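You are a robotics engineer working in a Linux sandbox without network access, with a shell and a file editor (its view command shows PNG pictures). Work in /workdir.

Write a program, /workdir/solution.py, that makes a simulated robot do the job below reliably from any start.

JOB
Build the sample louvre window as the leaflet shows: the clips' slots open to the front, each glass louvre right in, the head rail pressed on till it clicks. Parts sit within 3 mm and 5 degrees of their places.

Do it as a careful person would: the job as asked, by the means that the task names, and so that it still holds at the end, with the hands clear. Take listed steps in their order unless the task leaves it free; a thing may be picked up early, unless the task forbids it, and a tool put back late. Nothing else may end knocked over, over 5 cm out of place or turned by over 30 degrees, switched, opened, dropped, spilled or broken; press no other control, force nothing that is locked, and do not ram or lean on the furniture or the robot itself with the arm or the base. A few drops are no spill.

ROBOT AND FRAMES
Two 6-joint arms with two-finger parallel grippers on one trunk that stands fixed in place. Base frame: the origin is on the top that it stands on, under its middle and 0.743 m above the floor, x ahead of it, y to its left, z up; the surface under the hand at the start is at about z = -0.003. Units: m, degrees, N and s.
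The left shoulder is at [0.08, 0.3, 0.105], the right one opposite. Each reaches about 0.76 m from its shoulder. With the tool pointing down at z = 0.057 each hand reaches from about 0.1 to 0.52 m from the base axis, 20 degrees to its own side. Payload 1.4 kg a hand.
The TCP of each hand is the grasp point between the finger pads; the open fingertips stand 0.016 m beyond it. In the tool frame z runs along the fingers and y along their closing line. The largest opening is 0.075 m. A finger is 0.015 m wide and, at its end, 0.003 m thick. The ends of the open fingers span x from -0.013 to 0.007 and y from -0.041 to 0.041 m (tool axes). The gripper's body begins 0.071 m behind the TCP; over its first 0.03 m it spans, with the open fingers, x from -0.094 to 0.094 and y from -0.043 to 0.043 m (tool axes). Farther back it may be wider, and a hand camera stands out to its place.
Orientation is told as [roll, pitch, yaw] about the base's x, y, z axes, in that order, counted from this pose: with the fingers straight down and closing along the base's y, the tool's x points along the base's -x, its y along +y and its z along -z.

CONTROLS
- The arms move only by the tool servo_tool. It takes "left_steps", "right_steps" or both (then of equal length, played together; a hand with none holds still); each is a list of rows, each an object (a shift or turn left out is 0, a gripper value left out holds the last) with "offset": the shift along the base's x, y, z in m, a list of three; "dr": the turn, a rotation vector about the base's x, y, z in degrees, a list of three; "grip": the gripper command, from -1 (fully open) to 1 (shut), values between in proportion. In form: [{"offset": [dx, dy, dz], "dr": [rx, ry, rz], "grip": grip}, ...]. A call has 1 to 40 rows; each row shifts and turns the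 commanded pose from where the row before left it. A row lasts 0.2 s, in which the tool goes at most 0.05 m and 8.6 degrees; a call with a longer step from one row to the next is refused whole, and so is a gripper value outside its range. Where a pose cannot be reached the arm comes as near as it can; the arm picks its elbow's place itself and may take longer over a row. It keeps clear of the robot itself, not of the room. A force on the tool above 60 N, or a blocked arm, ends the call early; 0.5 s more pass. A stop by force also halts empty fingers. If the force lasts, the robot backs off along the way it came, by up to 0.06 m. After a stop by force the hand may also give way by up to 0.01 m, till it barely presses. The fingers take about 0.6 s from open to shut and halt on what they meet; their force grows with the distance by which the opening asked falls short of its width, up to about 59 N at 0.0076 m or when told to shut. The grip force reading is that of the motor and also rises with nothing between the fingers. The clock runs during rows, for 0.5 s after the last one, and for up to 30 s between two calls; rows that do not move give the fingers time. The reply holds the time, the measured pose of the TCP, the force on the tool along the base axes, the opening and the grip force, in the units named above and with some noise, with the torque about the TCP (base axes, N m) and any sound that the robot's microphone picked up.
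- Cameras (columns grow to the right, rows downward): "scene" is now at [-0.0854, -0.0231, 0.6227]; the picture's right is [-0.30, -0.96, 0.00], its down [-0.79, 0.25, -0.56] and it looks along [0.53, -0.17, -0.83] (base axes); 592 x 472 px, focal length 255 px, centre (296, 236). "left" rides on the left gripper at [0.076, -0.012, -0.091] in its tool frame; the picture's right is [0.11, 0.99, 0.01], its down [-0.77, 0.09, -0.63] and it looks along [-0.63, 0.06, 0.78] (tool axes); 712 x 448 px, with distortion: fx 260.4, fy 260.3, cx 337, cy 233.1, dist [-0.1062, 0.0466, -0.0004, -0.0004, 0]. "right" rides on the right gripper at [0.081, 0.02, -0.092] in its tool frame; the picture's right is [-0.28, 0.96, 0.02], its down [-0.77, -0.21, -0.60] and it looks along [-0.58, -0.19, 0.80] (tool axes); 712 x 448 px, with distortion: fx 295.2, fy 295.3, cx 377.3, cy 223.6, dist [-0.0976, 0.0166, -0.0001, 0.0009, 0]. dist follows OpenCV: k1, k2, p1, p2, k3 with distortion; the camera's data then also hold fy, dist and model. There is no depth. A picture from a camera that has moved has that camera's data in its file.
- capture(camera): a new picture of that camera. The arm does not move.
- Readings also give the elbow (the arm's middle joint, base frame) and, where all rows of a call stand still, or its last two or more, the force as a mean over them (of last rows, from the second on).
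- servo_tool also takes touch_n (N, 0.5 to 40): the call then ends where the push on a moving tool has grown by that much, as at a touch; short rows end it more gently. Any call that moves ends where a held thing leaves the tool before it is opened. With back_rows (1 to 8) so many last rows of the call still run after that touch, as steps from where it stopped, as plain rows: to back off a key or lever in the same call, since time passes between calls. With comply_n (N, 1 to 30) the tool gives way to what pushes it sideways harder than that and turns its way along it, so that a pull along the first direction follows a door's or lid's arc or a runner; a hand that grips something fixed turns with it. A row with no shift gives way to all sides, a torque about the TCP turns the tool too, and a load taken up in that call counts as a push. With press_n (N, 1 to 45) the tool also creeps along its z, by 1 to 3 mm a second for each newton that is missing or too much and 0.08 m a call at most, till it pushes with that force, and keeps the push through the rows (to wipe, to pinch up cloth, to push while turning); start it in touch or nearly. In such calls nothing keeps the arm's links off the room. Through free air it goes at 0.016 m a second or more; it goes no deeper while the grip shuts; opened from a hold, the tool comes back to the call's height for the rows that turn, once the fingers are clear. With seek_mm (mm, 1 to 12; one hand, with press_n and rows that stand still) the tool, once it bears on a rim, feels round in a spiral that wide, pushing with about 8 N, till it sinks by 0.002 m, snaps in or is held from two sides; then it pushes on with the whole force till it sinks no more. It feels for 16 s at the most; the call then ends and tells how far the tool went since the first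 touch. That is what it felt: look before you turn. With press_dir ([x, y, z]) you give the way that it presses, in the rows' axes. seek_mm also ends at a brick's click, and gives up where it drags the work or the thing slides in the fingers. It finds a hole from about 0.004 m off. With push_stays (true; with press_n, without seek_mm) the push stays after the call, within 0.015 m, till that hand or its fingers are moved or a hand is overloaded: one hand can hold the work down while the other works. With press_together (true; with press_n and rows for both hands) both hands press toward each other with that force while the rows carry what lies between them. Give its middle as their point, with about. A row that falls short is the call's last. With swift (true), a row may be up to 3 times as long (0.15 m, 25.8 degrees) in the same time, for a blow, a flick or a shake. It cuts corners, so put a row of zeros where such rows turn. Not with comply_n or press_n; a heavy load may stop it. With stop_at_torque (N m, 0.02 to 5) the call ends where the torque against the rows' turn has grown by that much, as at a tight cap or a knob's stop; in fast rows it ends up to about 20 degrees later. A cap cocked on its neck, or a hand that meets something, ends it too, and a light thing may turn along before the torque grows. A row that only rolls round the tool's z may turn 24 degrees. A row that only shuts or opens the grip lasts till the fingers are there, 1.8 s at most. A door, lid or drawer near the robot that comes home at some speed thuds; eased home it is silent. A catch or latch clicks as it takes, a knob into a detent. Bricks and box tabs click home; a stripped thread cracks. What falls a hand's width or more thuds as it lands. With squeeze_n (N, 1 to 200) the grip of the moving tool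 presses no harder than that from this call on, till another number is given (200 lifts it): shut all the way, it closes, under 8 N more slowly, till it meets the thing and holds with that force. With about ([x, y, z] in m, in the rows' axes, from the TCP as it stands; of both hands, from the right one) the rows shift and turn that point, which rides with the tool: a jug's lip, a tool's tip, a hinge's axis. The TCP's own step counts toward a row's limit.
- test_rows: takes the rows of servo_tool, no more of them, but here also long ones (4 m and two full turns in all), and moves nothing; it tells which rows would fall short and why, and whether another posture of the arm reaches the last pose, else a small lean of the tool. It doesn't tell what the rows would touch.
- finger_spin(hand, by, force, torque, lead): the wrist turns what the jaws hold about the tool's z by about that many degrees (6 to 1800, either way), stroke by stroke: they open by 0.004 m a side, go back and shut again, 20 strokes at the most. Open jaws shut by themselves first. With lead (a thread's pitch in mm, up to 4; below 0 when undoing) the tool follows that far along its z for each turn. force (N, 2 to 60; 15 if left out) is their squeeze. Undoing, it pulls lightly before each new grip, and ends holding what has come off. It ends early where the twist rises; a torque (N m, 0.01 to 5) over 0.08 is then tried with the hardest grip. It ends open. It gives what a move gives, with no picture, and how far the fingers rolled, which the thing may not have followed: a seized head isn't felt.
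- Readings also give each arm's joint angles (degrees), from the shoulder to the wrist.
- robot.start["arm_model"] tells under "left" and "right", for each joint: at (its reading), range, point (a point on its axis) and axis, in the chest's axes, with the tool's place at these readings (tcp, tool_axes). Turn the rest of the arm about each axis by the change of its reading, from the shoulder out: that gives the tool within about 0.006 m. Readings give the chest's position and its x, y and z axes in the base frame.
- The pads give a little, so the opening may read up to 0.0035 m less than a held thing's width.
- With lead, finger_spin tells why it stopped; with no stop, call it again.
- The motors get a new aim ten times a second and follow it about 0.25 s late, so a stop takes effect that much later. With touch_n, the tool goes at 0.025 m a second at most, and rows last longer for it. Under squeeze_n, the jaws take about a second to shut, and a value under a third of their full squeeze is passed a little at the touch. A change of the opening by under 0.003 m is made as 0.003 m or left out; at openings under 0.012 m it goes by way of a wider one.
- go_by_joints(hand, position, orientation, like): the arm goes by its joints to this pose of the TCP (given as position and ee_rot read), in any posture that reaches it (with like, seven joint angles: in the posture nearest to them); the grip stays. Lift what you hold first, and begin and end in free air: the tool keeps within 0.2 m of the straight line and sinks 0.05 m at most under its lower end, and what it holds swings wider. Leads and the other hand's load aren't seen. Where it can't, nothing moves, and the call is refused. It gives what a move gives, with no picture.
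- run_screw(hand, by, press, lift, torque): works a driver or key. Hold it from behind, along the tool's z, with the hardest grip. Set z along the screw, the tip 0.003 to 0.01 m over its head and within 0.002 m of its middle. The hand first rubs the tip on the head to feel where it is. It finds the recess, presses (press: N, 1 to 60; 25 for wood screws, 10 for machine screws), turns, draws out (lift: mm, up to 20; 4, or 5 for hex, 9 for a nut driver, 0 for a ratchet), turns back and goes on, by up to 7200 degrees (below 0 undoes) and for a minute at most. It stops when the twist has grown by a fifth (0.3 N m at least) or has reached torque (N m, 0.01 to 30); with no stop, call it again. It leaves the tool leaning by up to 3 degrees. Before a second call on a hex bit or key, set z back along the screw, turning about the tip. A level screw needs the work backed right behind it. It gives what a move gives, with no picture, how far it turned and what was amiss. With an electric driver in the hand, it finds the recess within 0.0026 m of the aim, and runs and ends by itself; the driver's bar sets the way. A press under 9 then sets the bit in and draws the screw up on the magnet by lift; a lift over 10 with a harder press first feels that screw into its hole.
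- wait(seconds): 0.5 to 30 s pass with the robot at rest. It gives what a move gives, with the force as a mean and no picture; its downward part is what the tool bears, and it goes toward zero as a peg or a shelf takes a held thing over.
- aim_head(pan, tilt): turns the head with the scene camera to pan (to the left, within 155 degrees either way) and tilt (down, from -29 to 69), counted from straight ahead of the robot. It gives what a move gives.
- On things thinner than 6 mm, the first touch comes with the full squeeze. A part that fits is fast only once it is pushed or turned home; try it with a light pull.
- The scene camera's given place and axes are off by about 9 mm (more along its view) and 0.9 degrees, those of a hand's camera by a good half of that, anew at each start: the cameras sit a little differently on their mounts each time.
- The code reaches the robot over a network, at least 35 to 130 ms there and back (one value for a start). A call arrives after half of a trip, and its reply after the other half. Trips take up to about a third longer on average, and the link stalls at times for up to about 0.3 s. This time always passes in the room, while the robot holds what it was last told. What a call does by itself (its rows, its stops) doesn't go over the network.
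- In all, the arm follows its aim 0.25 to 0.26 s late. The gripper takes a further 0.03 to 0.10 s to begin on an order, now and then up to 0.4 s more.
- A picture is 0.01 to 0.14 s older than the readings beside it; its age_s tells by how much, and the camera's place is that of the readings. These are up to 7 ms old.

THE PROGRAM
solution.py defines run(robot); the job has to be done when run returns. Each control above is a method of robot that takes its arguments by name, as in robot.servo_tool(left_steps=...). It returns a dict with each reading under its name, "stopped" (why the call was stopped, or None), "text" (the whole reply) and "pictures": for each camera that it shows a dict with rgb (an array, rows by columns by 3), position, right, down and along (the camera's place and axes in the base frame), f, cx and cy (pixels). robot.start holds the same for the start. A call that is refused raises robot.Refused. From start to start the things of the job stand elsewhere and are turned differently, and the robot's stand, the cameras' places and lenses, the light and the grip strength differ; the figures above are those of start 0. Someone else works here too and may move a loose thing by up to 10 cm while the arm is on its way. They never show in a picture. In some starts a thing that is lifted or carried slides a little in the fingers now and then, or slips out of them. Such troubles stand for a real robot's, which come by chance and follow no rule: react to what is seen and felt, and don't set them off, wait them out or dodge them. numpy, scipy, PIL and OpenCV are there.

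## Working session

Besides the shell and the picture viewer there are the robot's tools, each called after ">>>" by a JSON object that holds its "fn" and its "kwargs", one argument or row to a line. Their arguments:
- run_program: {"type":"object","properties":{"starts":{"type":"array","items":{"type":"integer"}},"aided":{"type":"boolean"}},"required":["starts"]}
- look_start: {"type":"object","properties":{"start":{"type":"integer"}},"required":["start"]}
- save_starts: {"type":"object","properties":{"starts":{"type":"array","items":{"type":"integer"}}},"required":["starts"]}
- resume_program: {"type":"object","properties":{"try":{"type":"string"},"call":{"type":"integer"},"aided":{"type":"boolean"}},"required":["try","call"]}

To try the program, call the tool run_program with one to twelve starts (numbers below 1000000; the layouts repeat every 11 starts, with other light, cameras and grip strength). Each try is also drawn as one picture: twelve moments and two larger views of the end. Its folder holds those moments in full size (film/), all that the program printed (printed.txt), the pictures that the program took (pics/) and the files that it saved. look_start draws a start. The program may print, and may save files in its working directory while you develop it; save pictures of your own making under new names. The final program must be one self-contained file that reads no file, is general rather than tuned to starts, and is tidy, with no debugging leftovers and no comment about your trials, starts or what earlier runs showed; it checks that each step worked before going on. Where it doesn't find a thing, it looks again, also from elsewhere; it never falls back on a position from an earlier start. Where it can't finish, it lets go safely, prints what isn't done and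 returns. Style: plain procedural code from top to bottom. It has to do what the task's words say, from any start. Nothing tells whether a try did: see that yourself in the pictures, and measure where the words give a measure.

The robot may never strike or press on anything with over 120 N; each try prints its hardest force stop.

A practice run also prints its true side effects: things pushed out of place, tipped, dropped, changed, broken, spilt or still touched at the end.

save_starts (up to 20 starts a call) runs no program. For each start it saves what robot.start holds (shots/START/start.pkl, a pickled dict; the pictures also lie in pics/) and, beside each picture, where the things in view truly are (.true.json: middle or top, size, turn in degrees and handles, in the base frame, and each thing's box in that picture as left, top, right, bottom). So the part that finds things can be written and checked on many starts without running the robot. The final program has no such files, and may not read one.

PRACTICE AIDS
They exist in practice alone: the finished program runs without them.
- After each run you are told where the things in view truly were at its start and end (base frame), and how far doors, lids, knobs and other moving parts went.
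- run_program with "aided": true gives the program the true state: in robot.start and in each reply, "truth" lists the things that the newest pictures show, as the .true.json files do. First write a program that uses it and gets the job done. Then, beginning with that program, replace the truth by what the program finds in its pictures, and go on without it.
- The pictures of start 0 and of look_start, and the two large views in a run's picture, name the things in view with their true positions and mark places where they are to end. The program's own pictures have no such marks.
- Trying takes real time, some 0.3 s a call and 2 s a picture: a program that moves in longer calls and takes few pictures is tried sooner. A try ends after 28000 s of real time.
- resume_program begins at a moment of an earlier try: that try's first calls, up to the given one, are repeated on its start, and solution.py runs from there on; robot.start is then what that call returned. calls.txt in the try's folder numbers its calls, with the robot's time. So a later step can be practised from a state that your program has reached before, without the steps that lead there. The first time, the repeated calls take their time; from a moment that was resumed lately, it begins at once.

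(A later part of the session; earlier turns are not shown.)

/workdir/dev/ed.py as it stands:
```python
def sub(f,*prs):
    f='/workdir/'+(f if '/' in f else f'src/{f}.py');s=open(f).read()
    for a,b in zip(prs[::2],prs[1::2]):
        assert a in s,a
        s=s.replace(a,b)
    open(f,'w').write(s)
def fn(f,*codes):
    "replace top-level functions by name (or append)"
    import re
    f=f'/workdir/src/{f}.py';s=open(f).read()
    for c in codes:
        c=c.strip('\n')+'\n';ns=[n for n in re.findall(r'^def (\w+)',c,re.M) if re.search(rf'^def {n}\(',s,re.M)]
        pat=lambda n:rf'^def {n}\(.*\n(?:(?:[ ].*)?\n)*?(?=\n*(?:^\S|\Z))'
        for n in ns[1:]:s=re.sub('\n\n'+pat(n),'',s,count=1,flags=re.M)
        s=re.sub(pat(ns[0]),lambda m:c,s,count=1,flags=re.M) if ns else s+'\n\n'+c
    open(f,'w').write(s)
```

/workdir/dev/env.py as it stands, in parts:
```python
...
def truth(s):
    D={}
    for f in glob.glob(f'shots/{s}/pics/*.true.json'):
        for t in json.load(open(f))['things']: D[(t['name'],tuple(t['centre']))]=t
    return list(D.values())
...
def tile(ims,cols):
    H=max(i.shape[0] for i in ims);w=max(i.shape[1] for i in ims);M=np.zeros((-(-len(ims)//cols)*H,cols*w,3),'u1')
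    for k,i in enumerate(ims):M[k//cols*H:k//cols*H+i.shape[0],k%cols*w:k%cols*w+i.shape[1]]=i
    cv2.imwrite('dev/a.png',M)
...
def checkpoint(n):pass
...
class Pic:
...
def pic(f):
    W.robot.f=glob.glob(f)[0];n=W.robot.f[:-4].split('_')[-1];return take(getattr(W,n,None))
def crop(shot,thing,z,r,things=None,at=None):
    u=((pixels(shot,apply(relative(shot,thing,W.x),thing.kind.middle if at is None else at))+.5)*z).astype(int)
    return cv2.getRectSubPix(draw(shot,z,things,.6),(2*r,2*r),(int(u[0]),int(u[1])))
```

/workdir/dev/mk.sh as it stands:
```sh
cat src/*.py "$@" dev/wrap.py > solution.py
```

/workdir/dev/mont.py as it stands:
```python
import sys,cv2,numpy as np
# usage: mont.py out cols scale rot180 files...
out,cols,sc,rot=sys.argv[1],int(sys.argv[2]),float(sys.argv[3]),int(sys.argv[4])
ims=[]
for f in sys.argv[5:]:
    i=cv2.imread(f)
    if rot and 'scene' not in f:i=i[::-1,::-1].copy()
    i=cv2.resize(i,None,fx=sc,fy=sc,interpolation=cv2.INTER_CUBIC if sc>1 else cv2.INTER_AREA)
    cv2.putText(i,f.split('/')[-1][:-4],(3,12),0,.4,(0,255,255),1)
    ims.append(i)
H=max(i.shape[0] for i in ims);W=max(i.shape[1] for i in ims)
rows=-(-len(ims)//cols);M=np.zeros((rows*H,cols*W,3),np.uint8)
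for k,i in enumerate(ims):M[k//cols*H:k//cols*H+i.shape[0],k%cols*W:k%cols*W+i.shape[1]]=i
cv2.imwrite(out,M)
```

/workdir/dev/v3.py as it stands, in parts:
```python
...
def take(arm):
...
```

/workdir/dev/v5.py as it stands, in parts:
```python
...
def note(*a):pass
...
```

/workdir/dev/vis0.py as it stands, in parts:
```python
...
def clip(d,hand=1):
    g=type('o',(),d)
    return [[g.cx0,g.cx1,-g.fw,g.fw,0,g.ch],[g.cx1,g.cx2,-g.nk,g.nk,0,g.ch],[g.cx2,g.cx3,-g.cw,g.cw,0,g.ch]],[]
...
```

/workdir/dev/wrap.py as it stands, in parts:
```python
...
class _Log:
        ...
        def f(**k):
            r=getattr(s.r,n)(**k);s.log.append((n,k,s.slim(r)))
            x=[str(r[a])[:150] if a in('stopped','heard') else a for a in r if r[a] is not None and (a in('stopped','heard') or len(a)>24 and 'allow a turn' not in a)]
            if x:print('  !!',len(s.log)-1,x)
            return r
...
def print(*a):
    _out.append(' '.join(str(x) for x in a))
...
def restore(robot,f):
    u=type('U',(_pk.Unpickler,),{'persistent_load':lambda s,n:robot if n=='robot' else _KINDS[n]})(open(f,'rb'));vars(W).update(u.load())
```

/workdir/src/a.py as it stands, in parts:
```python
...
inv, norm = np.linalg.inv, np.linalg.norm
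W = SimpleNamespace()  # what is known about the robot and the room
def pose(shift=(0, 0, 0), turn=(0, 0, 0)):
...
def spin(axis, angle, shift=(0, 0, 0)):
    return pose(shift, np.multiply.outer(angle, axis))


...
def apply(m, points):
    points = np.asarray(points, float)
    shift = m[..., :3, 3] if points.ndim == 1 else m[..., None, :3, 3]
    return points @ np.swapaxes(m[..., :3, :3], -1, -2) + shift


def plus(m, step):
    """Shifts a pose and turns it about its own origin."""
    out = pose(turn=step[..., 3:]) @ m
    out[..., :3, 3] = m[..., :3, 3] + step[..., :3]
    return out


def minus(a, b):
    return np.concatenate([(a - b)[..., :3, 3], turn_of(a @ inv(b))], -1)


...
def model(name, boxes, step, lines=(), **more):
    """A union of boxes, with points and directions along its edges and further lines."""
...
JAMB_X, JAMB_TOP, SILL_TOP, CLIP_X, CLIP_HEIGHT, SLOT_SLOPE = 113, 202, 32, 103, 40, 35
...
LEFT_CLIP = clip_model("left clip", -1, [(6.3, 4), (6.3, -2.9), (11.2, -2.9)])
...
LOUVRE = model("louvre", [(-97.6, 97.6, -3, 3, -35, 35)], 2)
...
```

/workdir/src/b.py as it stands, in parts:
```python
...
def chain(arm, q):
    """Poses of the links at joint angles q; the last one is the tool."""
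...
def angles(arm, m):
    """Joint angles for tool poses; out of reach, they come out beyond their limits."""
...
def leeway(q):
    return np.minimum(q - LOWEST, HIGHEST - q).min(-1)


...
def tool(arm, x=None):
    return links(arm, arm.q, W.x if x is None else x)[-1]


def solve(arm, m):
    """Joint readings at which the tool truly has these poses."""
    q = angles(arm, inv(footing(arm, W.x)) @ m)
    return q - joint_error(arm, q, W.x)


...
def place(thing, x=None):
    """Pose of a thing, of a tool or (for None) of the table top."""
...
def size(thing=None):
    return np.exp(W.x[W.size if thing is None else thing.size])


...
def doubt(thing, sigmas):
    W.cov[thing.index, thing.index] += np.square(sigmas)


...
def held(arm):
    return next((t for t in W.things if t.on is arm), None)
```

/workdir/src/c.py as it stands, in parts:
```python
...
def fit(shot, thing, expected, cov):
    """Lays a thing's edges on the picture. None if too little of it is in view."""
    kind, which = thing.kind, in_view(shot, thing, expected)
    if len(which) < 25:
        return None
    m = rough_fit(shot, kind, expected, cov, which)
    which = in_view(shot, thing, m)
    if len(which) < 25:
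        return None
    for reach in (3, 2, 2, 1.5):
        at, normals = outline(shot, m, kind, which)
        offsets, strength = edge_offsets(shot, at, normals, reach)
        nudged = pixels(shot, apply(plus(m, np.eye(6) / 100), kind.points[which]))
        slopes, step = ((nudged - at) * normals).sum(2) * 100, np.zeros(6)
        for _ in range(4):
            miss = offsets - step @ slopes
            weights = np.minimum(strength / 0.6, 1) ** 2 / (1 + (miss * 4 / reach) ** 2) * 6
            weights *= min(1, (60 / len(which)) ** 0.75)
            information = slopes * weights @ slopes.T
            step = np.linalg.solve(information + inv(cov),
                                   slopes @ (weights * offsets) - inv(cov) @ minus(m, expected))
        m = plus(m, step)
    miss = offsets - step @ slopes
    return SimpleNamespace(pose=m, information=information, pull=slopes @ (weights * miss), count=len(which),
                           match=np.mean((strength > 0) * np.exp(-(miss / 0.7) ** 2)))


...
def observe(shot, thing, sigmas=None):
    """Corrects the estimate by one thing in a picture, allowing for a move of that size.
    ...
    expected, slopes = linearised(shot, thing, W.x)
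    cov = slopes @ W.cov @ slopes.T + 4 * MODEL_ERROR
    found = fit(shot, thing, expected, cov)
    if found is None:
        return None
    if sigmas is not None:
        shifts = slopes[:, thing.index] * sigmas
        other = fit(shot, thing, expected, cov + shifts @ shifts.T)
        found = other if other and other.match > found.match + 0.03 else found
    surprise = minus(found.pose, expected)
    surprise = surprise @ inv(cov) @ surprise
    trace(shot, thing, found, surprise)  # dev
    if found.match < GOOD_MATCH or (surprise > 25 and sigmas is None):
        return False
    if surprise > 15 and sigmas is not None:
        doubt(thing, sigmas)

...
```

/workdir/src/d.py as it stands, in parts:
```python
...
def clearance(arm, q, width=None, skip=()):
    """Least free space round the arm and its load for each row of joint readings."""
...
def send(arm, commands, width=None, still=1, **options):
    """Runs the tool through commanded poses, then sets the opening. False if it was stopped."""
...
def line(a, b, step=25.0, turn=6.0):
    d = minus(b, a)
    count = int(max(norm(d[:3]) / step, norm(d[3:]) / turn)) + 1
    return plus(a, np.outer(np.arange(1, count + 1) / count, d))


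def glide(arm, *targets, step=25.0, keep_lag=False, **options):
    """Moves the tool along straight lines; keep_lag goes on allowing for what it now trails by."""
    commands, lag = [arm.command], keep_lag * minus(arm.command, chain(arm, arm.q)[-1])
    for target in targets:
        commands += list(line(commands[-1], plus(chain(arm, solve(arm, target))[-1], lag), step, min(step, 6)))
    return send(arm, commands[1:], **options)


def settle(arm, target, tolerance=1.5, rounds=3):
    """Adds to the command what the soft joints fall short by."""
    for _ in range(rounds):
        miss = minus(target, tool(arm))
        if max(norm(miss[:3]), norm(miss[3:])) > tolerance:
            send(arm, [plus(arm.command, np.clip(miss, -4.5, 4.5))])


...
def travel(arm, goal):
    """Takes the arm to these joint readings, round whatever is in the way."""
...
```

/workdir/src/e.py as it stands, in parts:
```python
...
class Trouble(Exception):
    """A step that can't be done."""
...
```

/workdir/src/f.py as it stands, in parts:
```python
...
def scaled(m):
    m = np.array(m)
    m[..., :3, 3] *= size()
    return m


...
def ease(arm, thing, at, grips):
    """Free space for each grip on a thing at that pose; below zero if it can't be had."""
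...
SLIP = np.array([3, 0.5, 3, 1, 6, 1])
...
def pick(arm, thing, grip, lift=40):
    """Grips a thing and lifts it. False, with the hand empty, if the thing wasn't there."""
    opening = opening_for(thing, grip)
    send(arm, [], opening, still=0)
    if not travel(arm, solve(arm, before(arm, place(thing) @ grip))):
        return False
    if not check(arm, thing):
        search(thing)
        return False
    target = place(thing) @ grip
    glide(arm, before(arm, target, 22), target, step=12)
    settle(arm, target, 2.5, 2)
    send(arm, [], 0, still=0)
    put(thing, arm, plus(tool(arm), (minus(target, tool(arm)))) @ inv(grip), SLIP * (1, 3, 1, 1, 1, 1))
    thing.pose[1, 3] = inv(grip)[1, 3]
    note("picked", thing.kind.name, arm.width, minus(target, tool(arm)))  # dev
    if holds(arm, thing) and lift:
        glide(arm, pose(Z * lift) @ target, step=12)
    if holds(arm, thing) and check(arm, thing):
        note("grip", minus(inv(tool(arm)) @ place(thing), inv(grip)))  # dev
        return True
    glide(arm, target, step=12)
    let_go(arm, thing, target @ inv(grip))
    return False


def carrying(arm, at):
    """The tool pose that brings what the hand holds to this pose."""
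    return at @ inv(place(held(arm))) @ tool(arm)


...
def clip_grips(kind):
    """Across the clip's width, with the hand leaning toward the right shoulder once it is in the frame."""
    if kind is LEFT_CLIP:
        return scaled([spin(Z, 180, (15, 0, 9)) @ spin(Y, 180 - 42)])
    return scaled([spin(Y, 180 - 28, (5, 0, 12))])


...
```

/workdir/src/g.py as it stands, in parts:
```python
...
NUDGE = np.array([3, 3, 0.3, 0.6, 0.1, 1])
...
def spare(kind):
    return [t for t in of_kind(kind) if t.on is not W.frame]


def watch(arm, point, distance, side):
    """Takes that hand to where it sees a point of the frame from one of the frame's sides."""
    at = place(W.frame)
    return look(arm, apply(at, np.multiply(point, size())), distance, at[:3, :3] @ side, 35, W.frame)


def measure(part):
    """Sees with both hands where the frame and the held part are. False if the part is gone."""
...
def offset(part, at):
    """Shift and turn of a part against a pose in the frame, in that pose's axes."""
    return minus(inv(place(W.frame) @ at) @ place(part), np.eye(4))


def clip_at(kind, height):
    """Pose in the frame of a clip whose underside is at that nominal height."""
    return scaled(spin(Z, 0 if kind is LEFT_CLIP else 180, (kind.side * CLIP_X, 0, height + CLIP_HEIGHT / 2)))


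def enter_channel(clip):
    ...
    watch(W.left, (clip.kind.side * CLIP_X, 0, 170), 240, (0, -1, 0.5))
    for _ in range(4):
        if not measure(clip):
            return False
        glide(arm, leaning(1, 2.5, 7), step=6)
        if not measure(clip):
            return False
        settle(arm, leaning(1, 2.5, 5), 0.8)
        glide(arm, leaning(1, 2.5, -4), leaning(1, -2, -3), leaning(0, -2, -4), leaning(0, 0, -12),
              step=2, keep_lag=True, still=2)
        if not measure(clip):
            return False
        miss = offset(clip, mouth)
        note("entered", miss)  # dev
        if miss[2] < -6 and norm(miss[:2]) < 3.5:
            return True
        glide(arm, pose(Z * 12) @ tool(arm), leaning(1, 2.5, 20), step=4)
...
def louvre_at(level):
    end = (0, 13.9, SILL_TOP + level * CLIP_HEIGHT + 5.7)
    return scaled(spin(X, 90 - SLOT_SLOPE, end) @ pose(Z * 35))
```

>>> {"fn": "resume_program", "kwargs": {
  "try": "013_start22",
  "call": 66
}}

```text
start 22: the program ran to its end; ended at 287 s after 73 calls; force stops 0; side effects: none; picture: runs/016_start22/film.png
truly, at the start (base frame, m): louvre frame middle [0.321, -0.163, 0.094], turned -155.0 degrees; left blade clip middle [0.518, -0.406, 0.016], turned -76.0 degrees; right blade clip middle [0.069, -0.081, 0.016], turned 124.0 degrees; glass louvre middle [0.33, 0.125, 0.038], turned 129.0 degrees; left blade clip middle [0.12, -0.133, 0.016], turned 130.0 degrees; right blade clip middle [0.395, -0.431, 0.016], turned -87.0 degrees; glass louvre middle [0.301, 0.102, 0.038], turned 129.0 degrees; left blade clip middle [0.107, 0.095, 0.016], turned -42.0 degrees; right blade clip middle [0.165, -0.047, 0.016], turned -6.0 degrees; glass louvre middle [0.273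, 0.079, 0.038], turned 129.0 degrees; left blade clip middle [0.415, -0.51, 0.016], turned 135.0 degrees; right blade clip middle [0.367, -0.327, 0.016], turned 93.0 degrees; glass louvre middle [0.245, 0.056, 0.038], turned 129.0 degrees; head rail middle [0.605, -0.337, 0.009], turned 111.0 degrees; blade stand middle [0.287, 0.09, 0.009], turned 129.0 degrees; leaflet middle [0.264, -0.601, 0.129], turned 128.0 degrees
truly, at the end (base frame, m): louvre frame middle [0.362, -0.171, 0.094], turned -157.0 degrees; left blade clip middle [0.518, -0.406, 0.016], turned -76.0 degrees; right blade clip middle [0.069, -0.081, 0.016], turned 124.0 degrees; glass louvre middle [0.33, 0.125, 0.038], turned 129.0 degrees; left blade clip middle [0.453, -0.133, 0.047], turned -156.0 degrees; right blade clip middle [0.395, -0.431, 0.016], turned -87.0 degrees; glass louvre middle [0.301, 0.102, 0.038], turned 129.0 degrees; left blade clip middle [0.107, 0.095, 0.016], turned -42.0 degrees; right blade clip middle [0.165, -0.047, 0.016], turned -6.0 degrees; glass louvre middle [0.273, 0.079, 0.038], turned 129.0 degrees; left blade clip middle [0.415, -0.51, 0.016], turned 135.0 degrees; right blade clip middle [0.271, -0.209, 0.047], turned -157.0 degrees; glass louvre middle [0.245, 0.056, 0.038], turned 129.0 degrees; head rail middle [0.605, -0.337, 0.009], turned 111.0 degrees; blade stand middle [0.287, 0.09, 0.009], turned 129.0 degrees; leaflet middle [0.261, -0.606, 0.129], turned 129.0 degrees
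```

```bash
cd /workdir && cat runs/016_start22/out.txt; tail -1 runs/016_start22/calls.txt
```

```text
   #4 r frame80 m0.67 n252 s2
   #4 r left cl116 m0.83 n174 s1
   #5 l frame80 m0.74 n772 s2
   #5 l left cl116 m0.76 n80 s152
   #7 r frame80 m0.66 n298 s2
   #7 r left cl116 m0.85 n176 s106
   #8 l frame80 m0.75 n771 s0
   #8 l left cl116 m0.74 n126 s103
   #13 r frame80 m0.61 n189 s2
   #13 r left cl116 m0.82 n177 s74
   #14 l frame80 m0.76 n725 s0
   #14 l left cl116 m0.68 n141 s91
  @14 entered [-6.59  3.09  1.52 -0.63  3.25  0.6 ]
   #16 r frame80 m0.63 n313 s3
   #16 r left cl116 m0.83 n178 s114
   #17 l frame80 m0.75 n779 s0
   #17 l left cl116 m0.77 n105 s109
   #19 r frame80 m0.64 n298 s2
   #19 r left cl116 m0.84 n178 s90
   #20 l frame80 m0.75 n763 s0
   #20 l left cl116 m0.76 n126 s102
   #22 r frame80 m0.57 n189 s1
   #22 r left cl116 m0.85 n181 s107
   #23 l frame80 m0.77 n723 s0
   #23 l left cl116 m0.76 n162 s110
  @23 entered [-4.11  2.76  1.26  0.32  2.69  0.53]
   #25 r frame80 m0.67 n301 s1
   #25 r left cl116 m0.84 n179 s97
   #26 l frame80 m0.76 n775 s0
   #26 l left cl116 m0.76 n102 s110
   #28 r frame80 m0.66 n296 s2
   #28 r left cl116 m0.86 n174 s90
   #29 l frame80 m0.77 n754 s0
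   #29 l left cl116 m0.76 n127 s80
   #34 r frame80 m0.59 n191 s2
   #34 r left cl116 m0.81 n174 s88
   #35 l frame80 m0.78 n724 s0
   #35 l left cl116 m0.76 n152 s92
  @35 entered [-4.67  2.3   1.52 -0.47  2.39 -0.92]
   #37 r frame80 m0.69 n288 s2
   #37 r left cl116 m0.85 n177 s98
   #38 l frame80 m0.77 n773 s0
   #38 l left cl116 m0.76 n92 s114
   #40 r frame80 m0.65 n296 s2
   #40 r left cl116 m0.84 n180 s97
   #41 l frame80 m0.77 n765 s0
   #41 l left cl116 m0.75 n114 s97
   #44 r frame80 m0.62 n201 s1
   #44 r left cl116 m0.84 n180 s86
   #45 l frame80 m0.78 n742 s0
   #45 l left cl116 m0.68 n124 s62
  @45 entered [ -0.06   0.73 -13.76  -1.71  -0.42   0.68]
  @45 free [16.27 16.27 16.27 16.27 16.27 16.27 16.27 16.27 16.25 16.25 16.25 15.59 15.35 15.35 15.35 15.35 15.35 13.71 11.85  7.98  3.31 -1.25 -5.52 -8.76 -9.24 -9.24 -9.24 -9.24
 -9.24 -9.24]
   #48 l frame80 m0.74 n756 s0
   #48 l left cl116 m0.86 n61 s2
  @48 seated True True [ 0.17  0.12  0.18 -0.07  0.06  0.59]
  @49 CHECKPOINT L
   #52 r right c122 m0.78 n257 s4
  @55 picked right clip 41.6 [ 0.62  0.81  0.44  0.38 -0.19 -0.  ]
   #57 r right c122 m0.70 n264 s0
  @57 grip [ 0.74  0.6  -0.97 -0.08 -0.18  0.17]
   #61 r frame80 m0.64 n251 s3
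   #61 r right c122 m0.71 n263 s1
   #62 l frame80 m0.74 n777 s1
   #62 l right c122 m0.67 n96 s23
   #64 r frame80 m0.69 n267 s3
   #64 r right c122 m0.75 n264 s10
   #65 l frame80 m0.74 n787 s1
   #65 l right c122 m0.71 n96 s13
   #68 r frame80 m0.72 n311 s8
   #68 r right c122 m0.85 n212 s1
   #69 l frame80 m0.73 n751 s1
   #69 l right c122 m0.70 n51 s9
  @69 entered [ -0.86   0.22 -11.76   0.46  -0.44   0.41]
  @69 free [ 15.98  15.35  15.33  15.22  15.22  15.19  15.19  15.16  15.16  15.16  11.82   7.26   2.84  -1.27  -4.68  -6.38  -6.4   -9.87 -14.69 -15.65 -15.65 -19.12 -23.95 -28.77
 -30.46 -30.46 -30.46 -30.46 -30.46 -31.28]
  !! 70 ['thud']
   #72 l frame80 m0.71 n772 s0
   #72 l right c122 m0.86 n70 s0
  @72 seated True True [-0.05  0.06 -0.02 -0.21  0.02  0.27]
  @73 CHECKPOINT R
cpu 13 real 195 calls 74
139 287.0 s servo_tool
```

```bash
cd /workdir && cat > dev/q.py <<'E'
exec(open('dev/env.py').read())
D={}
for s in range(11):
    tr=truth(s)+truth(s+22);f=[t for t in tr if 'frame' in t['name']][0];r=[t for t in tr if 'rail' in t['name']][0]
    lo=max((f['size'][0]*1e3-.5)/290,(f['size'][2]*1e3-.5)/202,(r['size'][0]*1e3-.5)/250);hi=min((f['size'][0]*1e3+.5)/290,(f['size'][2]*1e3+.5)/202,(r['size'][0]*1e3+.5)/250)
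    print(s,round(lo,4),round(hi,4),[t['size'] for t in tr if 'clip' in t['name']][0])
    for t in tr:
        z=np.array(t['size'])*1e3;D.setdefault(t['name'],[]).append(((z-.5)/hi,(z+.5)/lo))
for k,v in D.items():v=np.array(v);print(k,v[:,0].max(0),v[:,1].min(0))
E
python dev/q.py
```

```text
0 0.962 0.9629 [0.033, 0.042, 0.038]
1 0.93 0.9328 [0.032, 0.041, 0.037]
2 0.9233 0.9259 [0.031, 0.041, 0.037]
3 1.078 1.081 [0.037, 0.048, 0.043]
4 1.062 1.0638 [0.036, 0.047, 0.042]
5 0.93 0.9328 [0.032, 0.041, 0.037]
6 0.9741 0.9776 [0.033, 0.043, 0.039]
7 1.0741 1.0767 [0.037, 0.047, 0.043]
8 0.948 0.95 [0.032, 0.042, 0.038]
9 0.9233 0.9259 [0.031, 0.041, 0.037]
10 1.0272 1.0293 [0.035, 0.045, 0.041]
louvre frame [289.3  109.96 201.64] [290.49 110.22 202.18]
left blade clip [33.9  43.94 39.47] [34.12 44.18 40.02]
right blade clip [33.9  43.94 39.47] [34.12 44.18 40.02]
glass louvre [195.26  69.84   5.94] [195.5   70.15   6.03]
head rail [249.77  35.91  25.44] [250.52  36.02  25.6 ]
blade stand [129.97 147.89  25.85] [130.27 148.13  26.18]
leaflet [486.19 222.46 306.08] [365.96 168.37 231.45]
```

```bash
cd /workdir && cat > dev/v6.py <<'E'
exec(open('dev/env.py').read())
P0=LEFT_CLIP.points.copy();B0=LEFT_CLIP.boxes.copy()
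o=[]
def trace(shot,t,f,su):
    if t.kind is LEFT_CLIP:o.append('%s m%.2f s%.0f'%(shot.arm.name[0],f.match,su))
for h in(40,39.8,39.6,39.4):
    LEFT_CLIP.points=np.clip(P0,(-99,-99,-h/2),(99,99,h/2));LEFT_CLIP.boxes=B0*(1,1,1,1,h/40,h/40)
    restore(Pic(),'runs/014_start22/ck_in.pkl');c=held(W.right);o[:]=[h]
    for a,b in(('093','094'),('099','100'),('109','110')):
        for sh in [pic(f'runs/014_start22/pics/{n}*png') for n in(a,b)]:
            observe(sh,W.frame,NUDGE);observe(sh,c,SLIP);o.append('%.1f;'%offset(c,clip_at(LEFT_CLIP,202))[4])
    print(*o)
LEFT_CLIP.points=P0;LEFT_CLIP.boxes=B0
restore(Pic(),'runs/014_start22/ck_in.pkl');c=held(W.right);ims=[]
a,b=[pic(f'runs/014_start22/pics/{n}*png') for n in('093','094')]
for sh in(b,a):
    observe(a,W.frame,NUDGE);observe(b,W.frame,NUDGE);doubt(c,SLIP);observe(sh,c,SLIP);print(offset(c,clip_at(LEFT_CLIP,202)));ims+=[crop(a,c,6,400)]
tile(ims,2)
E
python dev/v6.py
```

```text
40 r m0.85 s271 -11.4; l m0.77 s122 -8.3; r m0.83 s149 -15.0; l m0.76 s131 -11.6; r m0.84 s176 -3.8; l m0.77 s160 0.2;
39.8 r m0.86 s275 -11.5; l m0.76 s127 -8.3; r m0.86 s141 -14.9; l m0.77 s132 -11.5; r m0.86 s164 -3.6; l m0.78 s161 0.3;
39.6 r m0.87 s259 -11.4; l m0.76 s127 -8.2; r m0.86 s148 -14.9; l m0.77 s129 -11.6; r m0.87 s161 -3.5; l m0.78 s144 0.2;
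39.4 r m0.85 s241 -11.2; l m0.76 s121 -8.1; r m0.84 s143 -14.8; l m0.76 s123 -11.6; r m0.85 s157 -3.5; l m0.77 s161 0.4;
[ 0.07  0.39 11.38 -7.59 -8.32  0.05]
[ -0.68   0.    10.58  -7.78 -11.45   1.02]
```

View /workdir/dev/a.png

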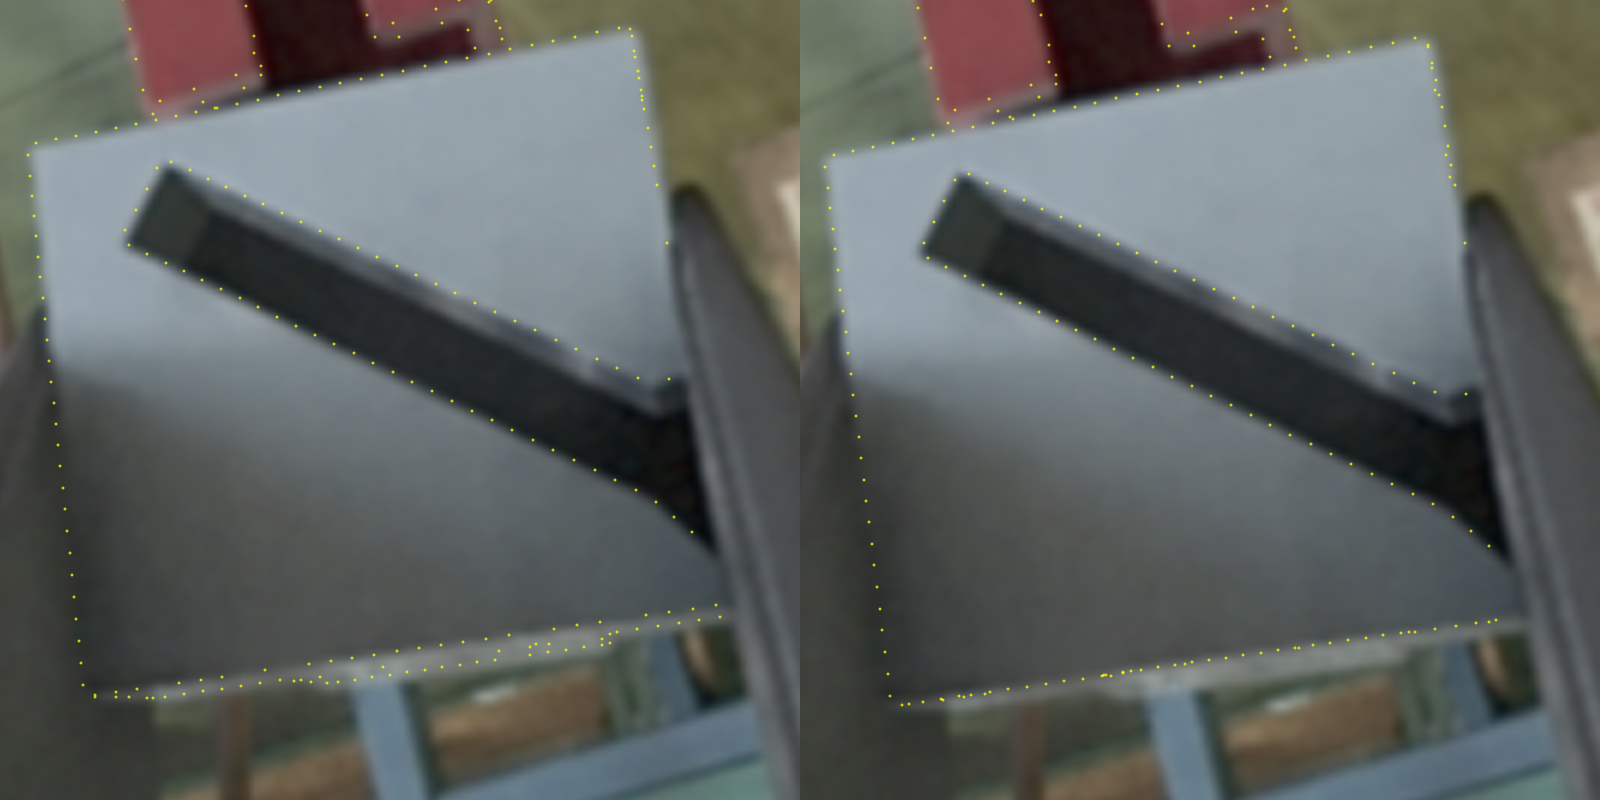

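```bash
cd /workdir && python - <<'E'
exec(open('dev/ed.py').read())
sub('c','''(1 + (miss * 4 / reach) ** 2) * 6
            weights *= min(1, (60 / len(which)) ** 0.75)''','''(1 + (miss * 4 / reach) ** 2) / noise''',
'''    for reach in (3, 2, 2, 1.5):''','''    noise = (0.13 + (0.25 * shot.lens[0, 0] / norm(apply(m, kind.middle))) ** 2) * max(1, len(which) / 60) ** 0.75
    for reach in (3, 2, 2, 1.5):''','found.match + 0.03','found.match + 0.1')
sub('f','SLIP * (1, 3, 1, 1, 1, 1))','(1.5, 1.5, 1.5, 1, 1.5, 1))','(15, 0, 9)) @ spin(Y, 180 - 42)','(13, 0, 12)) @ spin(Y, 180 - 36)','spin(Y, 180 - 28, (5, 0, 12))','spin(Y, 180 - 32, (4, 0, 14))')
sub('a','97.6','97.7')
E
cat > dev/t5.py <<'E'

def run(robot):
    global trace
    trace=lambda *a:0
    restore(robot,'/workdir/runs/014_start22/ck_in.pkl')
    clip=held(W.right)
    arm, side, mouth = W.right, -clip.kind.side, clip_at(clip.kind, JAMB_TOP)
    corner = np.array([-17, 12 * side, -20]) * size()
    def leaning(lean, gap, height):
        tilt = pose(corner + (gap, -side * gap, height), (-8 * side * lean, -12 * lean, 0)) @ pose(-corner)
        return carrying(arm, place(W.frame) @ mouth @ tilt)
    def where():return apply(inv(place(W.frame)@mouth)@place(clip),corner)-corner
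    def see():
        s=take(W.left);observe(s,W.frame,NUDGE);observe(s,clip,SLIP)
    for d,e in((4,0),(4,0),(7,0),(7,0),(7,1.5),(7,-1.5),(10,0),(10,1.5),(10,-1.5)):
        glide(arm, leaning(0,0,12), leaning(1, 2.5, 20), leaning(1, 2.5+e, 7),step=5);see();o=[d,e,where()]
        settle(arm, leaning(1, 2.5+e, 5), 0.8);o+=[where()]
        cs=[arm.command];lag=minus(arm.command, chain(arm, arm.q)[-1])
        for w in((1,2.5+e,-d),(1,-2+e,-d),(0,-2+e,-d),(0,0,-14)):
            send(arm,line(arm.command,plus(chain(arm,solve(arm,leaning(*w)))[-1],lag),2,2),still=0);o+=[where()]
        see();note(*[np.round(x,1) for x in o],offset(clip,mouth).round(1))
E
sh dev/mk.sh dev/t5.py
```

```text
(no output)
```

>>> {"fn": "resume_program", "kwargs": {
  "try": "014_start22",
  "call": 88
}}

```text
start 22: the program ran to its end; ended at 309 s after 78 calls; force stops 0; side effects: lv left1 is still touched; picture: runs/017_start22/film.png
truly, at the start (base frame, m): louvre frame middle [0.321, -0.163, 0.094], turned -155.0 degrees; left blade clip middle [0.518, -0.406, 0.016], turned -76.0 degrees; right blade clip middle [0.069, -0.081, 0.016], turned 124.0 degrees; glass louvre middle [0.33, 0.125, 0.038], turned 129.0 degrees; left blade clip middle [0.12, -0.133, 0.016], turned 130.0 degrees; right blade clip middle [0.395, -0.431, 0.016], turned -87.0 degrees; glass louvre middle [0.301, 0.102, 0.038], turned 129.0 degrees; left blade clip middle [0.107, 0.095, 0.016], turned -42.0 degrees; right blade clip middle [0.165, -0.047, 0.016], turned -6.0 degrees; glass louvre middle [0.273, 0.079, 0.038], turned 129.0 degrees; left blade clip middle [0.415, -0.51, 0.016], turned 135.0 degrees; right blade clip middle [0.367, -0.327, 0.016], turned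 93.0 degrees; glass louvre middle [0.245, 0.056, 0.038], turned 129.0 degrees; head rail middle [0.605, -0.337, 0.009], turned 111.0 degrees; blade stand middle [0.287, 0.09, 0.009], turned 129.0 degrees; leaflet middle [0.264, -0.601, 0.129], turned 128.0 degrees
truly, at the end (base frame, m): louvre frame middle [0.362, -0.171, 0.094], turned -157.0 degrees; left blade clip middle [0.518, -0.406, 0.016], turned -76.0 degrees; right blade clip middle [0.069, -0.081, 0.016], turned 124.0 degrees; glass louvre middle [0.33, 0.125, 0.038], turned 129.0 degrees; left blade clip middle [0.454, -0.133, 0.197], turned -157.0 degrees; right blade clip middle [0.395, -0.431, 0.016], turned -87.0 degrees; glass louvre middle [0.301, 0.102, 0.038], turned 129.0 degrees; left blade clip middle [0.107, 0.095, 0.016], turned -42.0 degrees; right blade clip middle [0.165, -0.047, 0.016], turned -6.0 degrees; glass louvre middle [0.273, 0.079, 0.038], turned 129.0 degrees; left blade clip middle [0.415, -0.51, 0.016], turned 135.0 degrees; right blade clip middle [0.367, -0.327, 0.016], turned 93.0 degrees; glass louvre middle [0.245, 0.056, 0.038], turned 129.0 degrees; head rail middle [0.605, -0.337, 0.009], turned 111.0 degrees; blade stand middle [0.287, 0.09, 0.009], turned 129.0 degrees
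```

```bash
cd /workdir && cat $(ls -d runs/* | tail -1)/out.txt
```

```text
  @9 4 0 [ 2.9 -2.5  3.5] [ 2.5 -2.6  5.2] [ 2.2 -2.9 -3.2] [ 1.1  2.  -1.8] [-3.6  2.9  1.1] [-6.5  2.4  1.5] [-5.6  3.2  0.8 -0.1  3.  -0.4]
  @17 4 0 [ 4.6 -5.1  4. ] [ 2.8 -3.   5.3] [ 1.3 -2.  -4.4] [-1.7  1.7 -1. ] [-5.6  3.9  1.1] [-6.1  3.4  1.6] [-5.1  3.8  1.  -0.   3.4 -0.2]
  @25 7 0 [ 3.  -4.8  3. ] [ 2.8 -2.8  4.6] [ 1.8 -2.4 -3.3] [ 0.2  0.6 -3.4] [-0.9  0.9 -5.2] [  0.2   0.2 -12. ] [  0.5   0.8 -12.4  -0.6  -0.    0.1]
  @34 7 0 [ 3.8 -5.9  5. ] [ 2.7 -1.8  5. ] [ 1.1 -1.5 -5.2] [ 0.3 -0.6 -3.2] [-1.   1.3 -5.4] [ -0.1  -0.3 -13.6] [ -0.    0.1 -14.1   0.2  -0.5   0.1]
  @43 7 1.5 [ 3.7 -5.4  4.5] [ 4.8 -3.9  4.7] [ 2.5 -3.9 -2.3] [ 0.2  0.1 -4.1] [-0.4  0.8 -6.3] [ -0.1   0.3 -13.7] [  0.2   0.7 -13.9  -0.6   0.1  -0.1]
  @53 7 -1.5 [ 1.7 -4.3  6.4] [ 1.  -0.5  4.1] [ 2.  -1.1 -4. ] [-1.6  1.6 -1.3] [-4.8  4.1  0.6] [-5.2  2.9  1.3] [-4.6  3.2  0.7  0.   2.7 -0.2]
  @62 10 0 [ 2.2 -5.7  3.9] [ 2.6 -1.9  5.4] [ 0.9 -1.5 -7.5] [ 1.1 -0.5 -8.5] [ -0.9   0.8 -10.4] [ -0.2   0.6 -13.6] [ -0.    0.9 -13.9  -0.6   0.2  -0.1]
  @70 10 1.5 [ 1.9 -6.5  5. ] [ 4.4 -4.5  5.3] [ 2.1 -3.4 -3.4] [ 1.1  0.  -7.2] [-0.6  1.1 -9.6] [  0.4   0.7 -13. ] [  0.5   0.7 -13.5  -0.5  -0.4   0. ]
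  @78 10 -1.5 [-0.8 -3.7  6.1] [ 1.  -0.8  4.9] [ 1.1 -1.  -8.3] [ 1.2  0.1 -8.6] [ -0.7   0.7 -10.8] [ -0.5   0.2 -13.4] [ -0.3   0.7 -13.6  -0.4   0.    0.1]
cpu 7 real 196 calls 79
```

```bash
cd /workdir && python - <<'E'
exec(open('dev/ed.py').read())
sub('g','''leaning(1, 2.5, -4), leaning(1, -2, -3), leaning(0, -2, -4), leaning(0, 0, -12)''','leaning(1, 2, -10), leaning(1, -1.5, -10), leaning(0, -1.5, -11), leaning(0, 0, -16)','leaning(1, 2.5,','leaning(1, 2,','leaning(1, 2, 7)','leaning(1, 2, 9)')
sub('a','''LOUVRE = model("louvre", [(-97.7, 97.7, -3, 3, -35, 35)], 2)''','''LOUVRE = model("louvre", [(-97.7, 97.7, -3, 3, -35, 35)], 2,
               grips=np.array([spin(Y, 180 + tilt, (0, 0, 27)) @ spin(Z, flip)
                               for tilt in (0, 8, -8, 16, -16) for flip in (0, 180)]))''')
fn('g','''
def take_louvre():
    arm, grips = W.left, scaled(LOUVRE.grips)
    for _ in range(4):
        louvres = spare(LOUVRE)
        gaps = np.array([ease(arm, t, place(t), grips) for t in louvres])
        note("gaps", gaps)  # dev
        i, j = np.unravel_index(np.minimum(gaps, 5).argmax(), gaps.shape)
        if gaps.max() > 0 and pick(arm, louvres[i], grips[j]):
            return louvres[i]
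    raise Trouble("can't get hold of a louvre")
''')
E
cat > dev/t5.py <<'E'

def run(robot):
    restore(robot,'/workdir/runs/016_start22/ck_R.pkl')
    l=take_louvre();checkpoint('louvre');arm=W.left
    for f in(0,180):
        q=solve(arm,carrying(arm,place(W.frame)@louvre_at(0)@spin(Z,f,Z*75)));note(q,leeway(q),clearance(arm,q[None]))
    note(travel(arm,q))
    watch(W.right,(0,-30,70),240,(0,-.3,1))
    note(measure(l),offset(l,louvre_at(0)@spin(Z,f)));checkpoint('hover')
E
sh dev/mk.sh dev/t5.py
```

```text
(no output)
```

>>> {"fn": "resume_program", "kwargs": {
  "try": "016_start22",
  "call": 139
}}

```text
start 22: the program ran to its end; ended at 309 s after 13 calls; force stops 0; side effects: lv blade0 is still touched; picture: runs/018_start22/film.png
truly, at the start (base frame, m): louvre frame middle [0.321, -0.163, 0.094], turned -155.0 degrees; left blade clip middle [0.518, -0.406, 0.016], turned -76.0 degrees; right blade clip middle [0.069, -0.081, 0.016], turned 124.0 degrees; glass louvre middle [0.33, 0.125, 0.038], turned 129.0 degrees; left blade clip middle [0.12, -0.133, 0.016], turned 130.0 degrees; right blade clip middle [0.395, -0.431, 0.016], turned -87.0 degrees; glass louvre middle [0.301, 0.102, 0.038], turned 129.0 degrees; left blade clip middle [0.107, 0.095, 0.016], turned -42.0 degrees; right blade clip middle [0.165, -0.047, 0.016], turned -6.0 degrees; glass louvre middle [0.273, 0.079, 0.038], turned 129.0 degrees; left blade clip middle [0.415, -0.51, 0.016], turned 135.0 degrees; right blade clip middle [0.367, -0.327, 0.016], turned 93.0 degrees; glass louvre middle [0.245, 0.056, 0.038], turned 129.0 degrees; head rail middle [0.605, -0.337, 0.009], turned 111.0 degrees; blade stand middle [0.287, 0.09,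 0.009], turned 129.0 degrees; leaflet middle [0.264, -0.601, 0.129], turned 128.0 degrees
truly, at the end (base frame, m): louvre frame middle [0.363, -0.172, 0.094], turned -157.0 degrees; left blade clip middle [0.518, -0.406, 0.016], turned -76.0 degrees; right blade clip middle [0.069, -0.081, 0.016], turned 124.0 degrees; glass louvre middle [0.335, -0.095, 0.069], turned 24.0 degrees; left blade clip middle [0.454, -0.133, 0.047], turned -157.0 degrees; right blade clip middle [0.395, -0.431, 0.016], turned -87.0 degrees; glass louvre middle [0.301, 0.102, 0.038], turned 129.0 degrees; left blade clip middle [0.107, 0.095, 0.016], turned -42.0 degrees; right blade clip middle [0.165, -0.047, 0.016], turned -6.0 degrees; glass louvre middle [0.273, 0.079, 0.038], turned 129.0 degrees; left blade clip middle [0.415, -0.51, 0.016], turned 135.0 degrees; right blade clip middle [0.271, -0.21, 0.047], turned -156.0 degrees; glass louvre middle [0.245, 0.056, 0.038], turned 129.0 degrees; head rail middle [0.605, -0.337, 0.009], turned 111.0 degrees; blade stand middle [0.287, 0.09, 0.009], turned 129.0 degrees
```

```bash
cd /workdir && d=$(ls -d runs/* | tail -1); cat $d/out.txt; python dev/mont.py dev/a.png 2 1 1 $(ls $d/pics/*.png | tail -6)
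```

```text
  @0 gaps [[-1.    3.69 -1.    3.44 -1.    1.17 -1.    2.83 -1.   -1.  ]
 [-1.    3.69 -1.    3.44 -1.    1.16 -1.    2.83 -1.   -2.06]
 [-1.    3.69 -1.    3.44 -1.    1.16 -1.    2.83 -1.   -2.06]
 [-1.    3.69 -1.    3.44 -1.    1.16 -1.    2.83 -1.   -2.06]]
   #3 l louvre146 m0.63 n136 s1
  @6 picked louvre 5.5 [ 0.55  0.57  2.13 -0.27 -0.45  0.01]
   #8 l louvre146 m0.91 n137 s1
  @8 grip [-0.11  0.31 -3.36 -0.41 -0.36  0.13]
  @8 CHECKPOINT louvre
  @8 [-43.35  11.64 119.59  -3.66 109.51 -73.83] 44.172228184378625 [27.92]
  @8 [-57.83   6.29 125.7   -5.8   97.    97.49] 20.511253310674533 [27.9]
  @9 True
   #12 l frame80 m0.62 n295 s3
   #12 l louvre146 m0.93 n131 s32
   #13 r frame80 m0.77 n945 s2
   #13 r louvre146 m0.92 n171 s16
  @13 True [ 5.31 24.8  64.23  5.53  0.23  1.4 ]
  @13 CHECKPOINT hover
cpu 2 real 30 calls 14
```

View /workdir/dev/a.png

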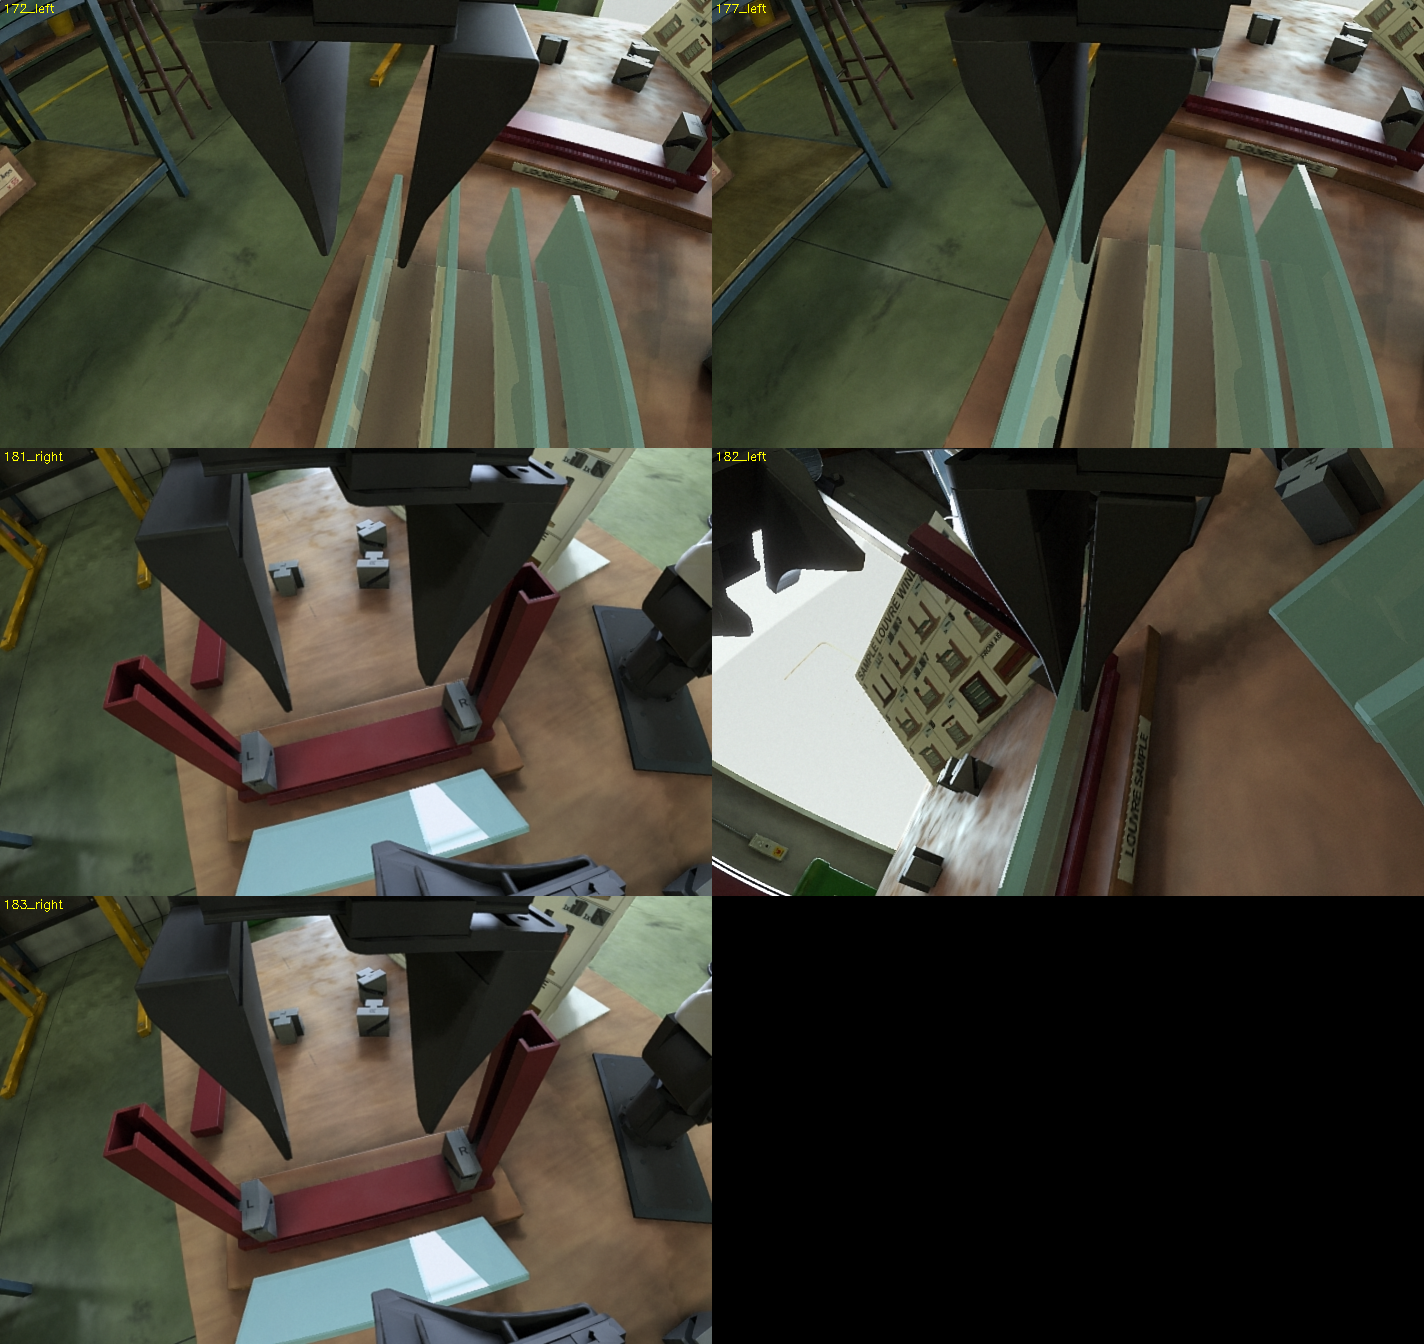

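```bash
cd /workdir && cat > dev/q.py <<'E'
exec(open('dev/env.py').read())
for c in('louvre','hover'):
    restore(Pic(),f'runs/018_start22/ck_{c}.pkl');a=W.left
    e=angles(a,a.command)-a.q;g=inv(tool(a))@place(held(a))
    J=((chain(a,a.q+np.eye(6)*.01)[-1]@g)[:,2,3]-(chain(a,a.q)[-1]@g)[2,3])/np.radians(.01)/1e3
    print(a.q,e,J*1.8,minus(a.command,chain(a,a.q)[-1]))
E
python dev/q.py
```

```text
[-34.93  22.32  84.03  74.91  90.26  18.72] [-0.1  -0.78 -0.25  0.56 -0.09 -0.16] [ 0.   -0.55 -0.37  0.09 -0.02 -0.  ] [-1.23  0.39  5.48 -0.19 -0.44  0.07]
[-57.69   7.35 125.66  -2.73  96.99  96.92] [-0.14 -1.06  0.03 -3.07  0.01  0.57] [ 0.   -0.84 -0.78 -0.38 -0.03  0.07] [ 3.34 -7.53 18.87 -3.29 -2.6  -0.5 ]
```

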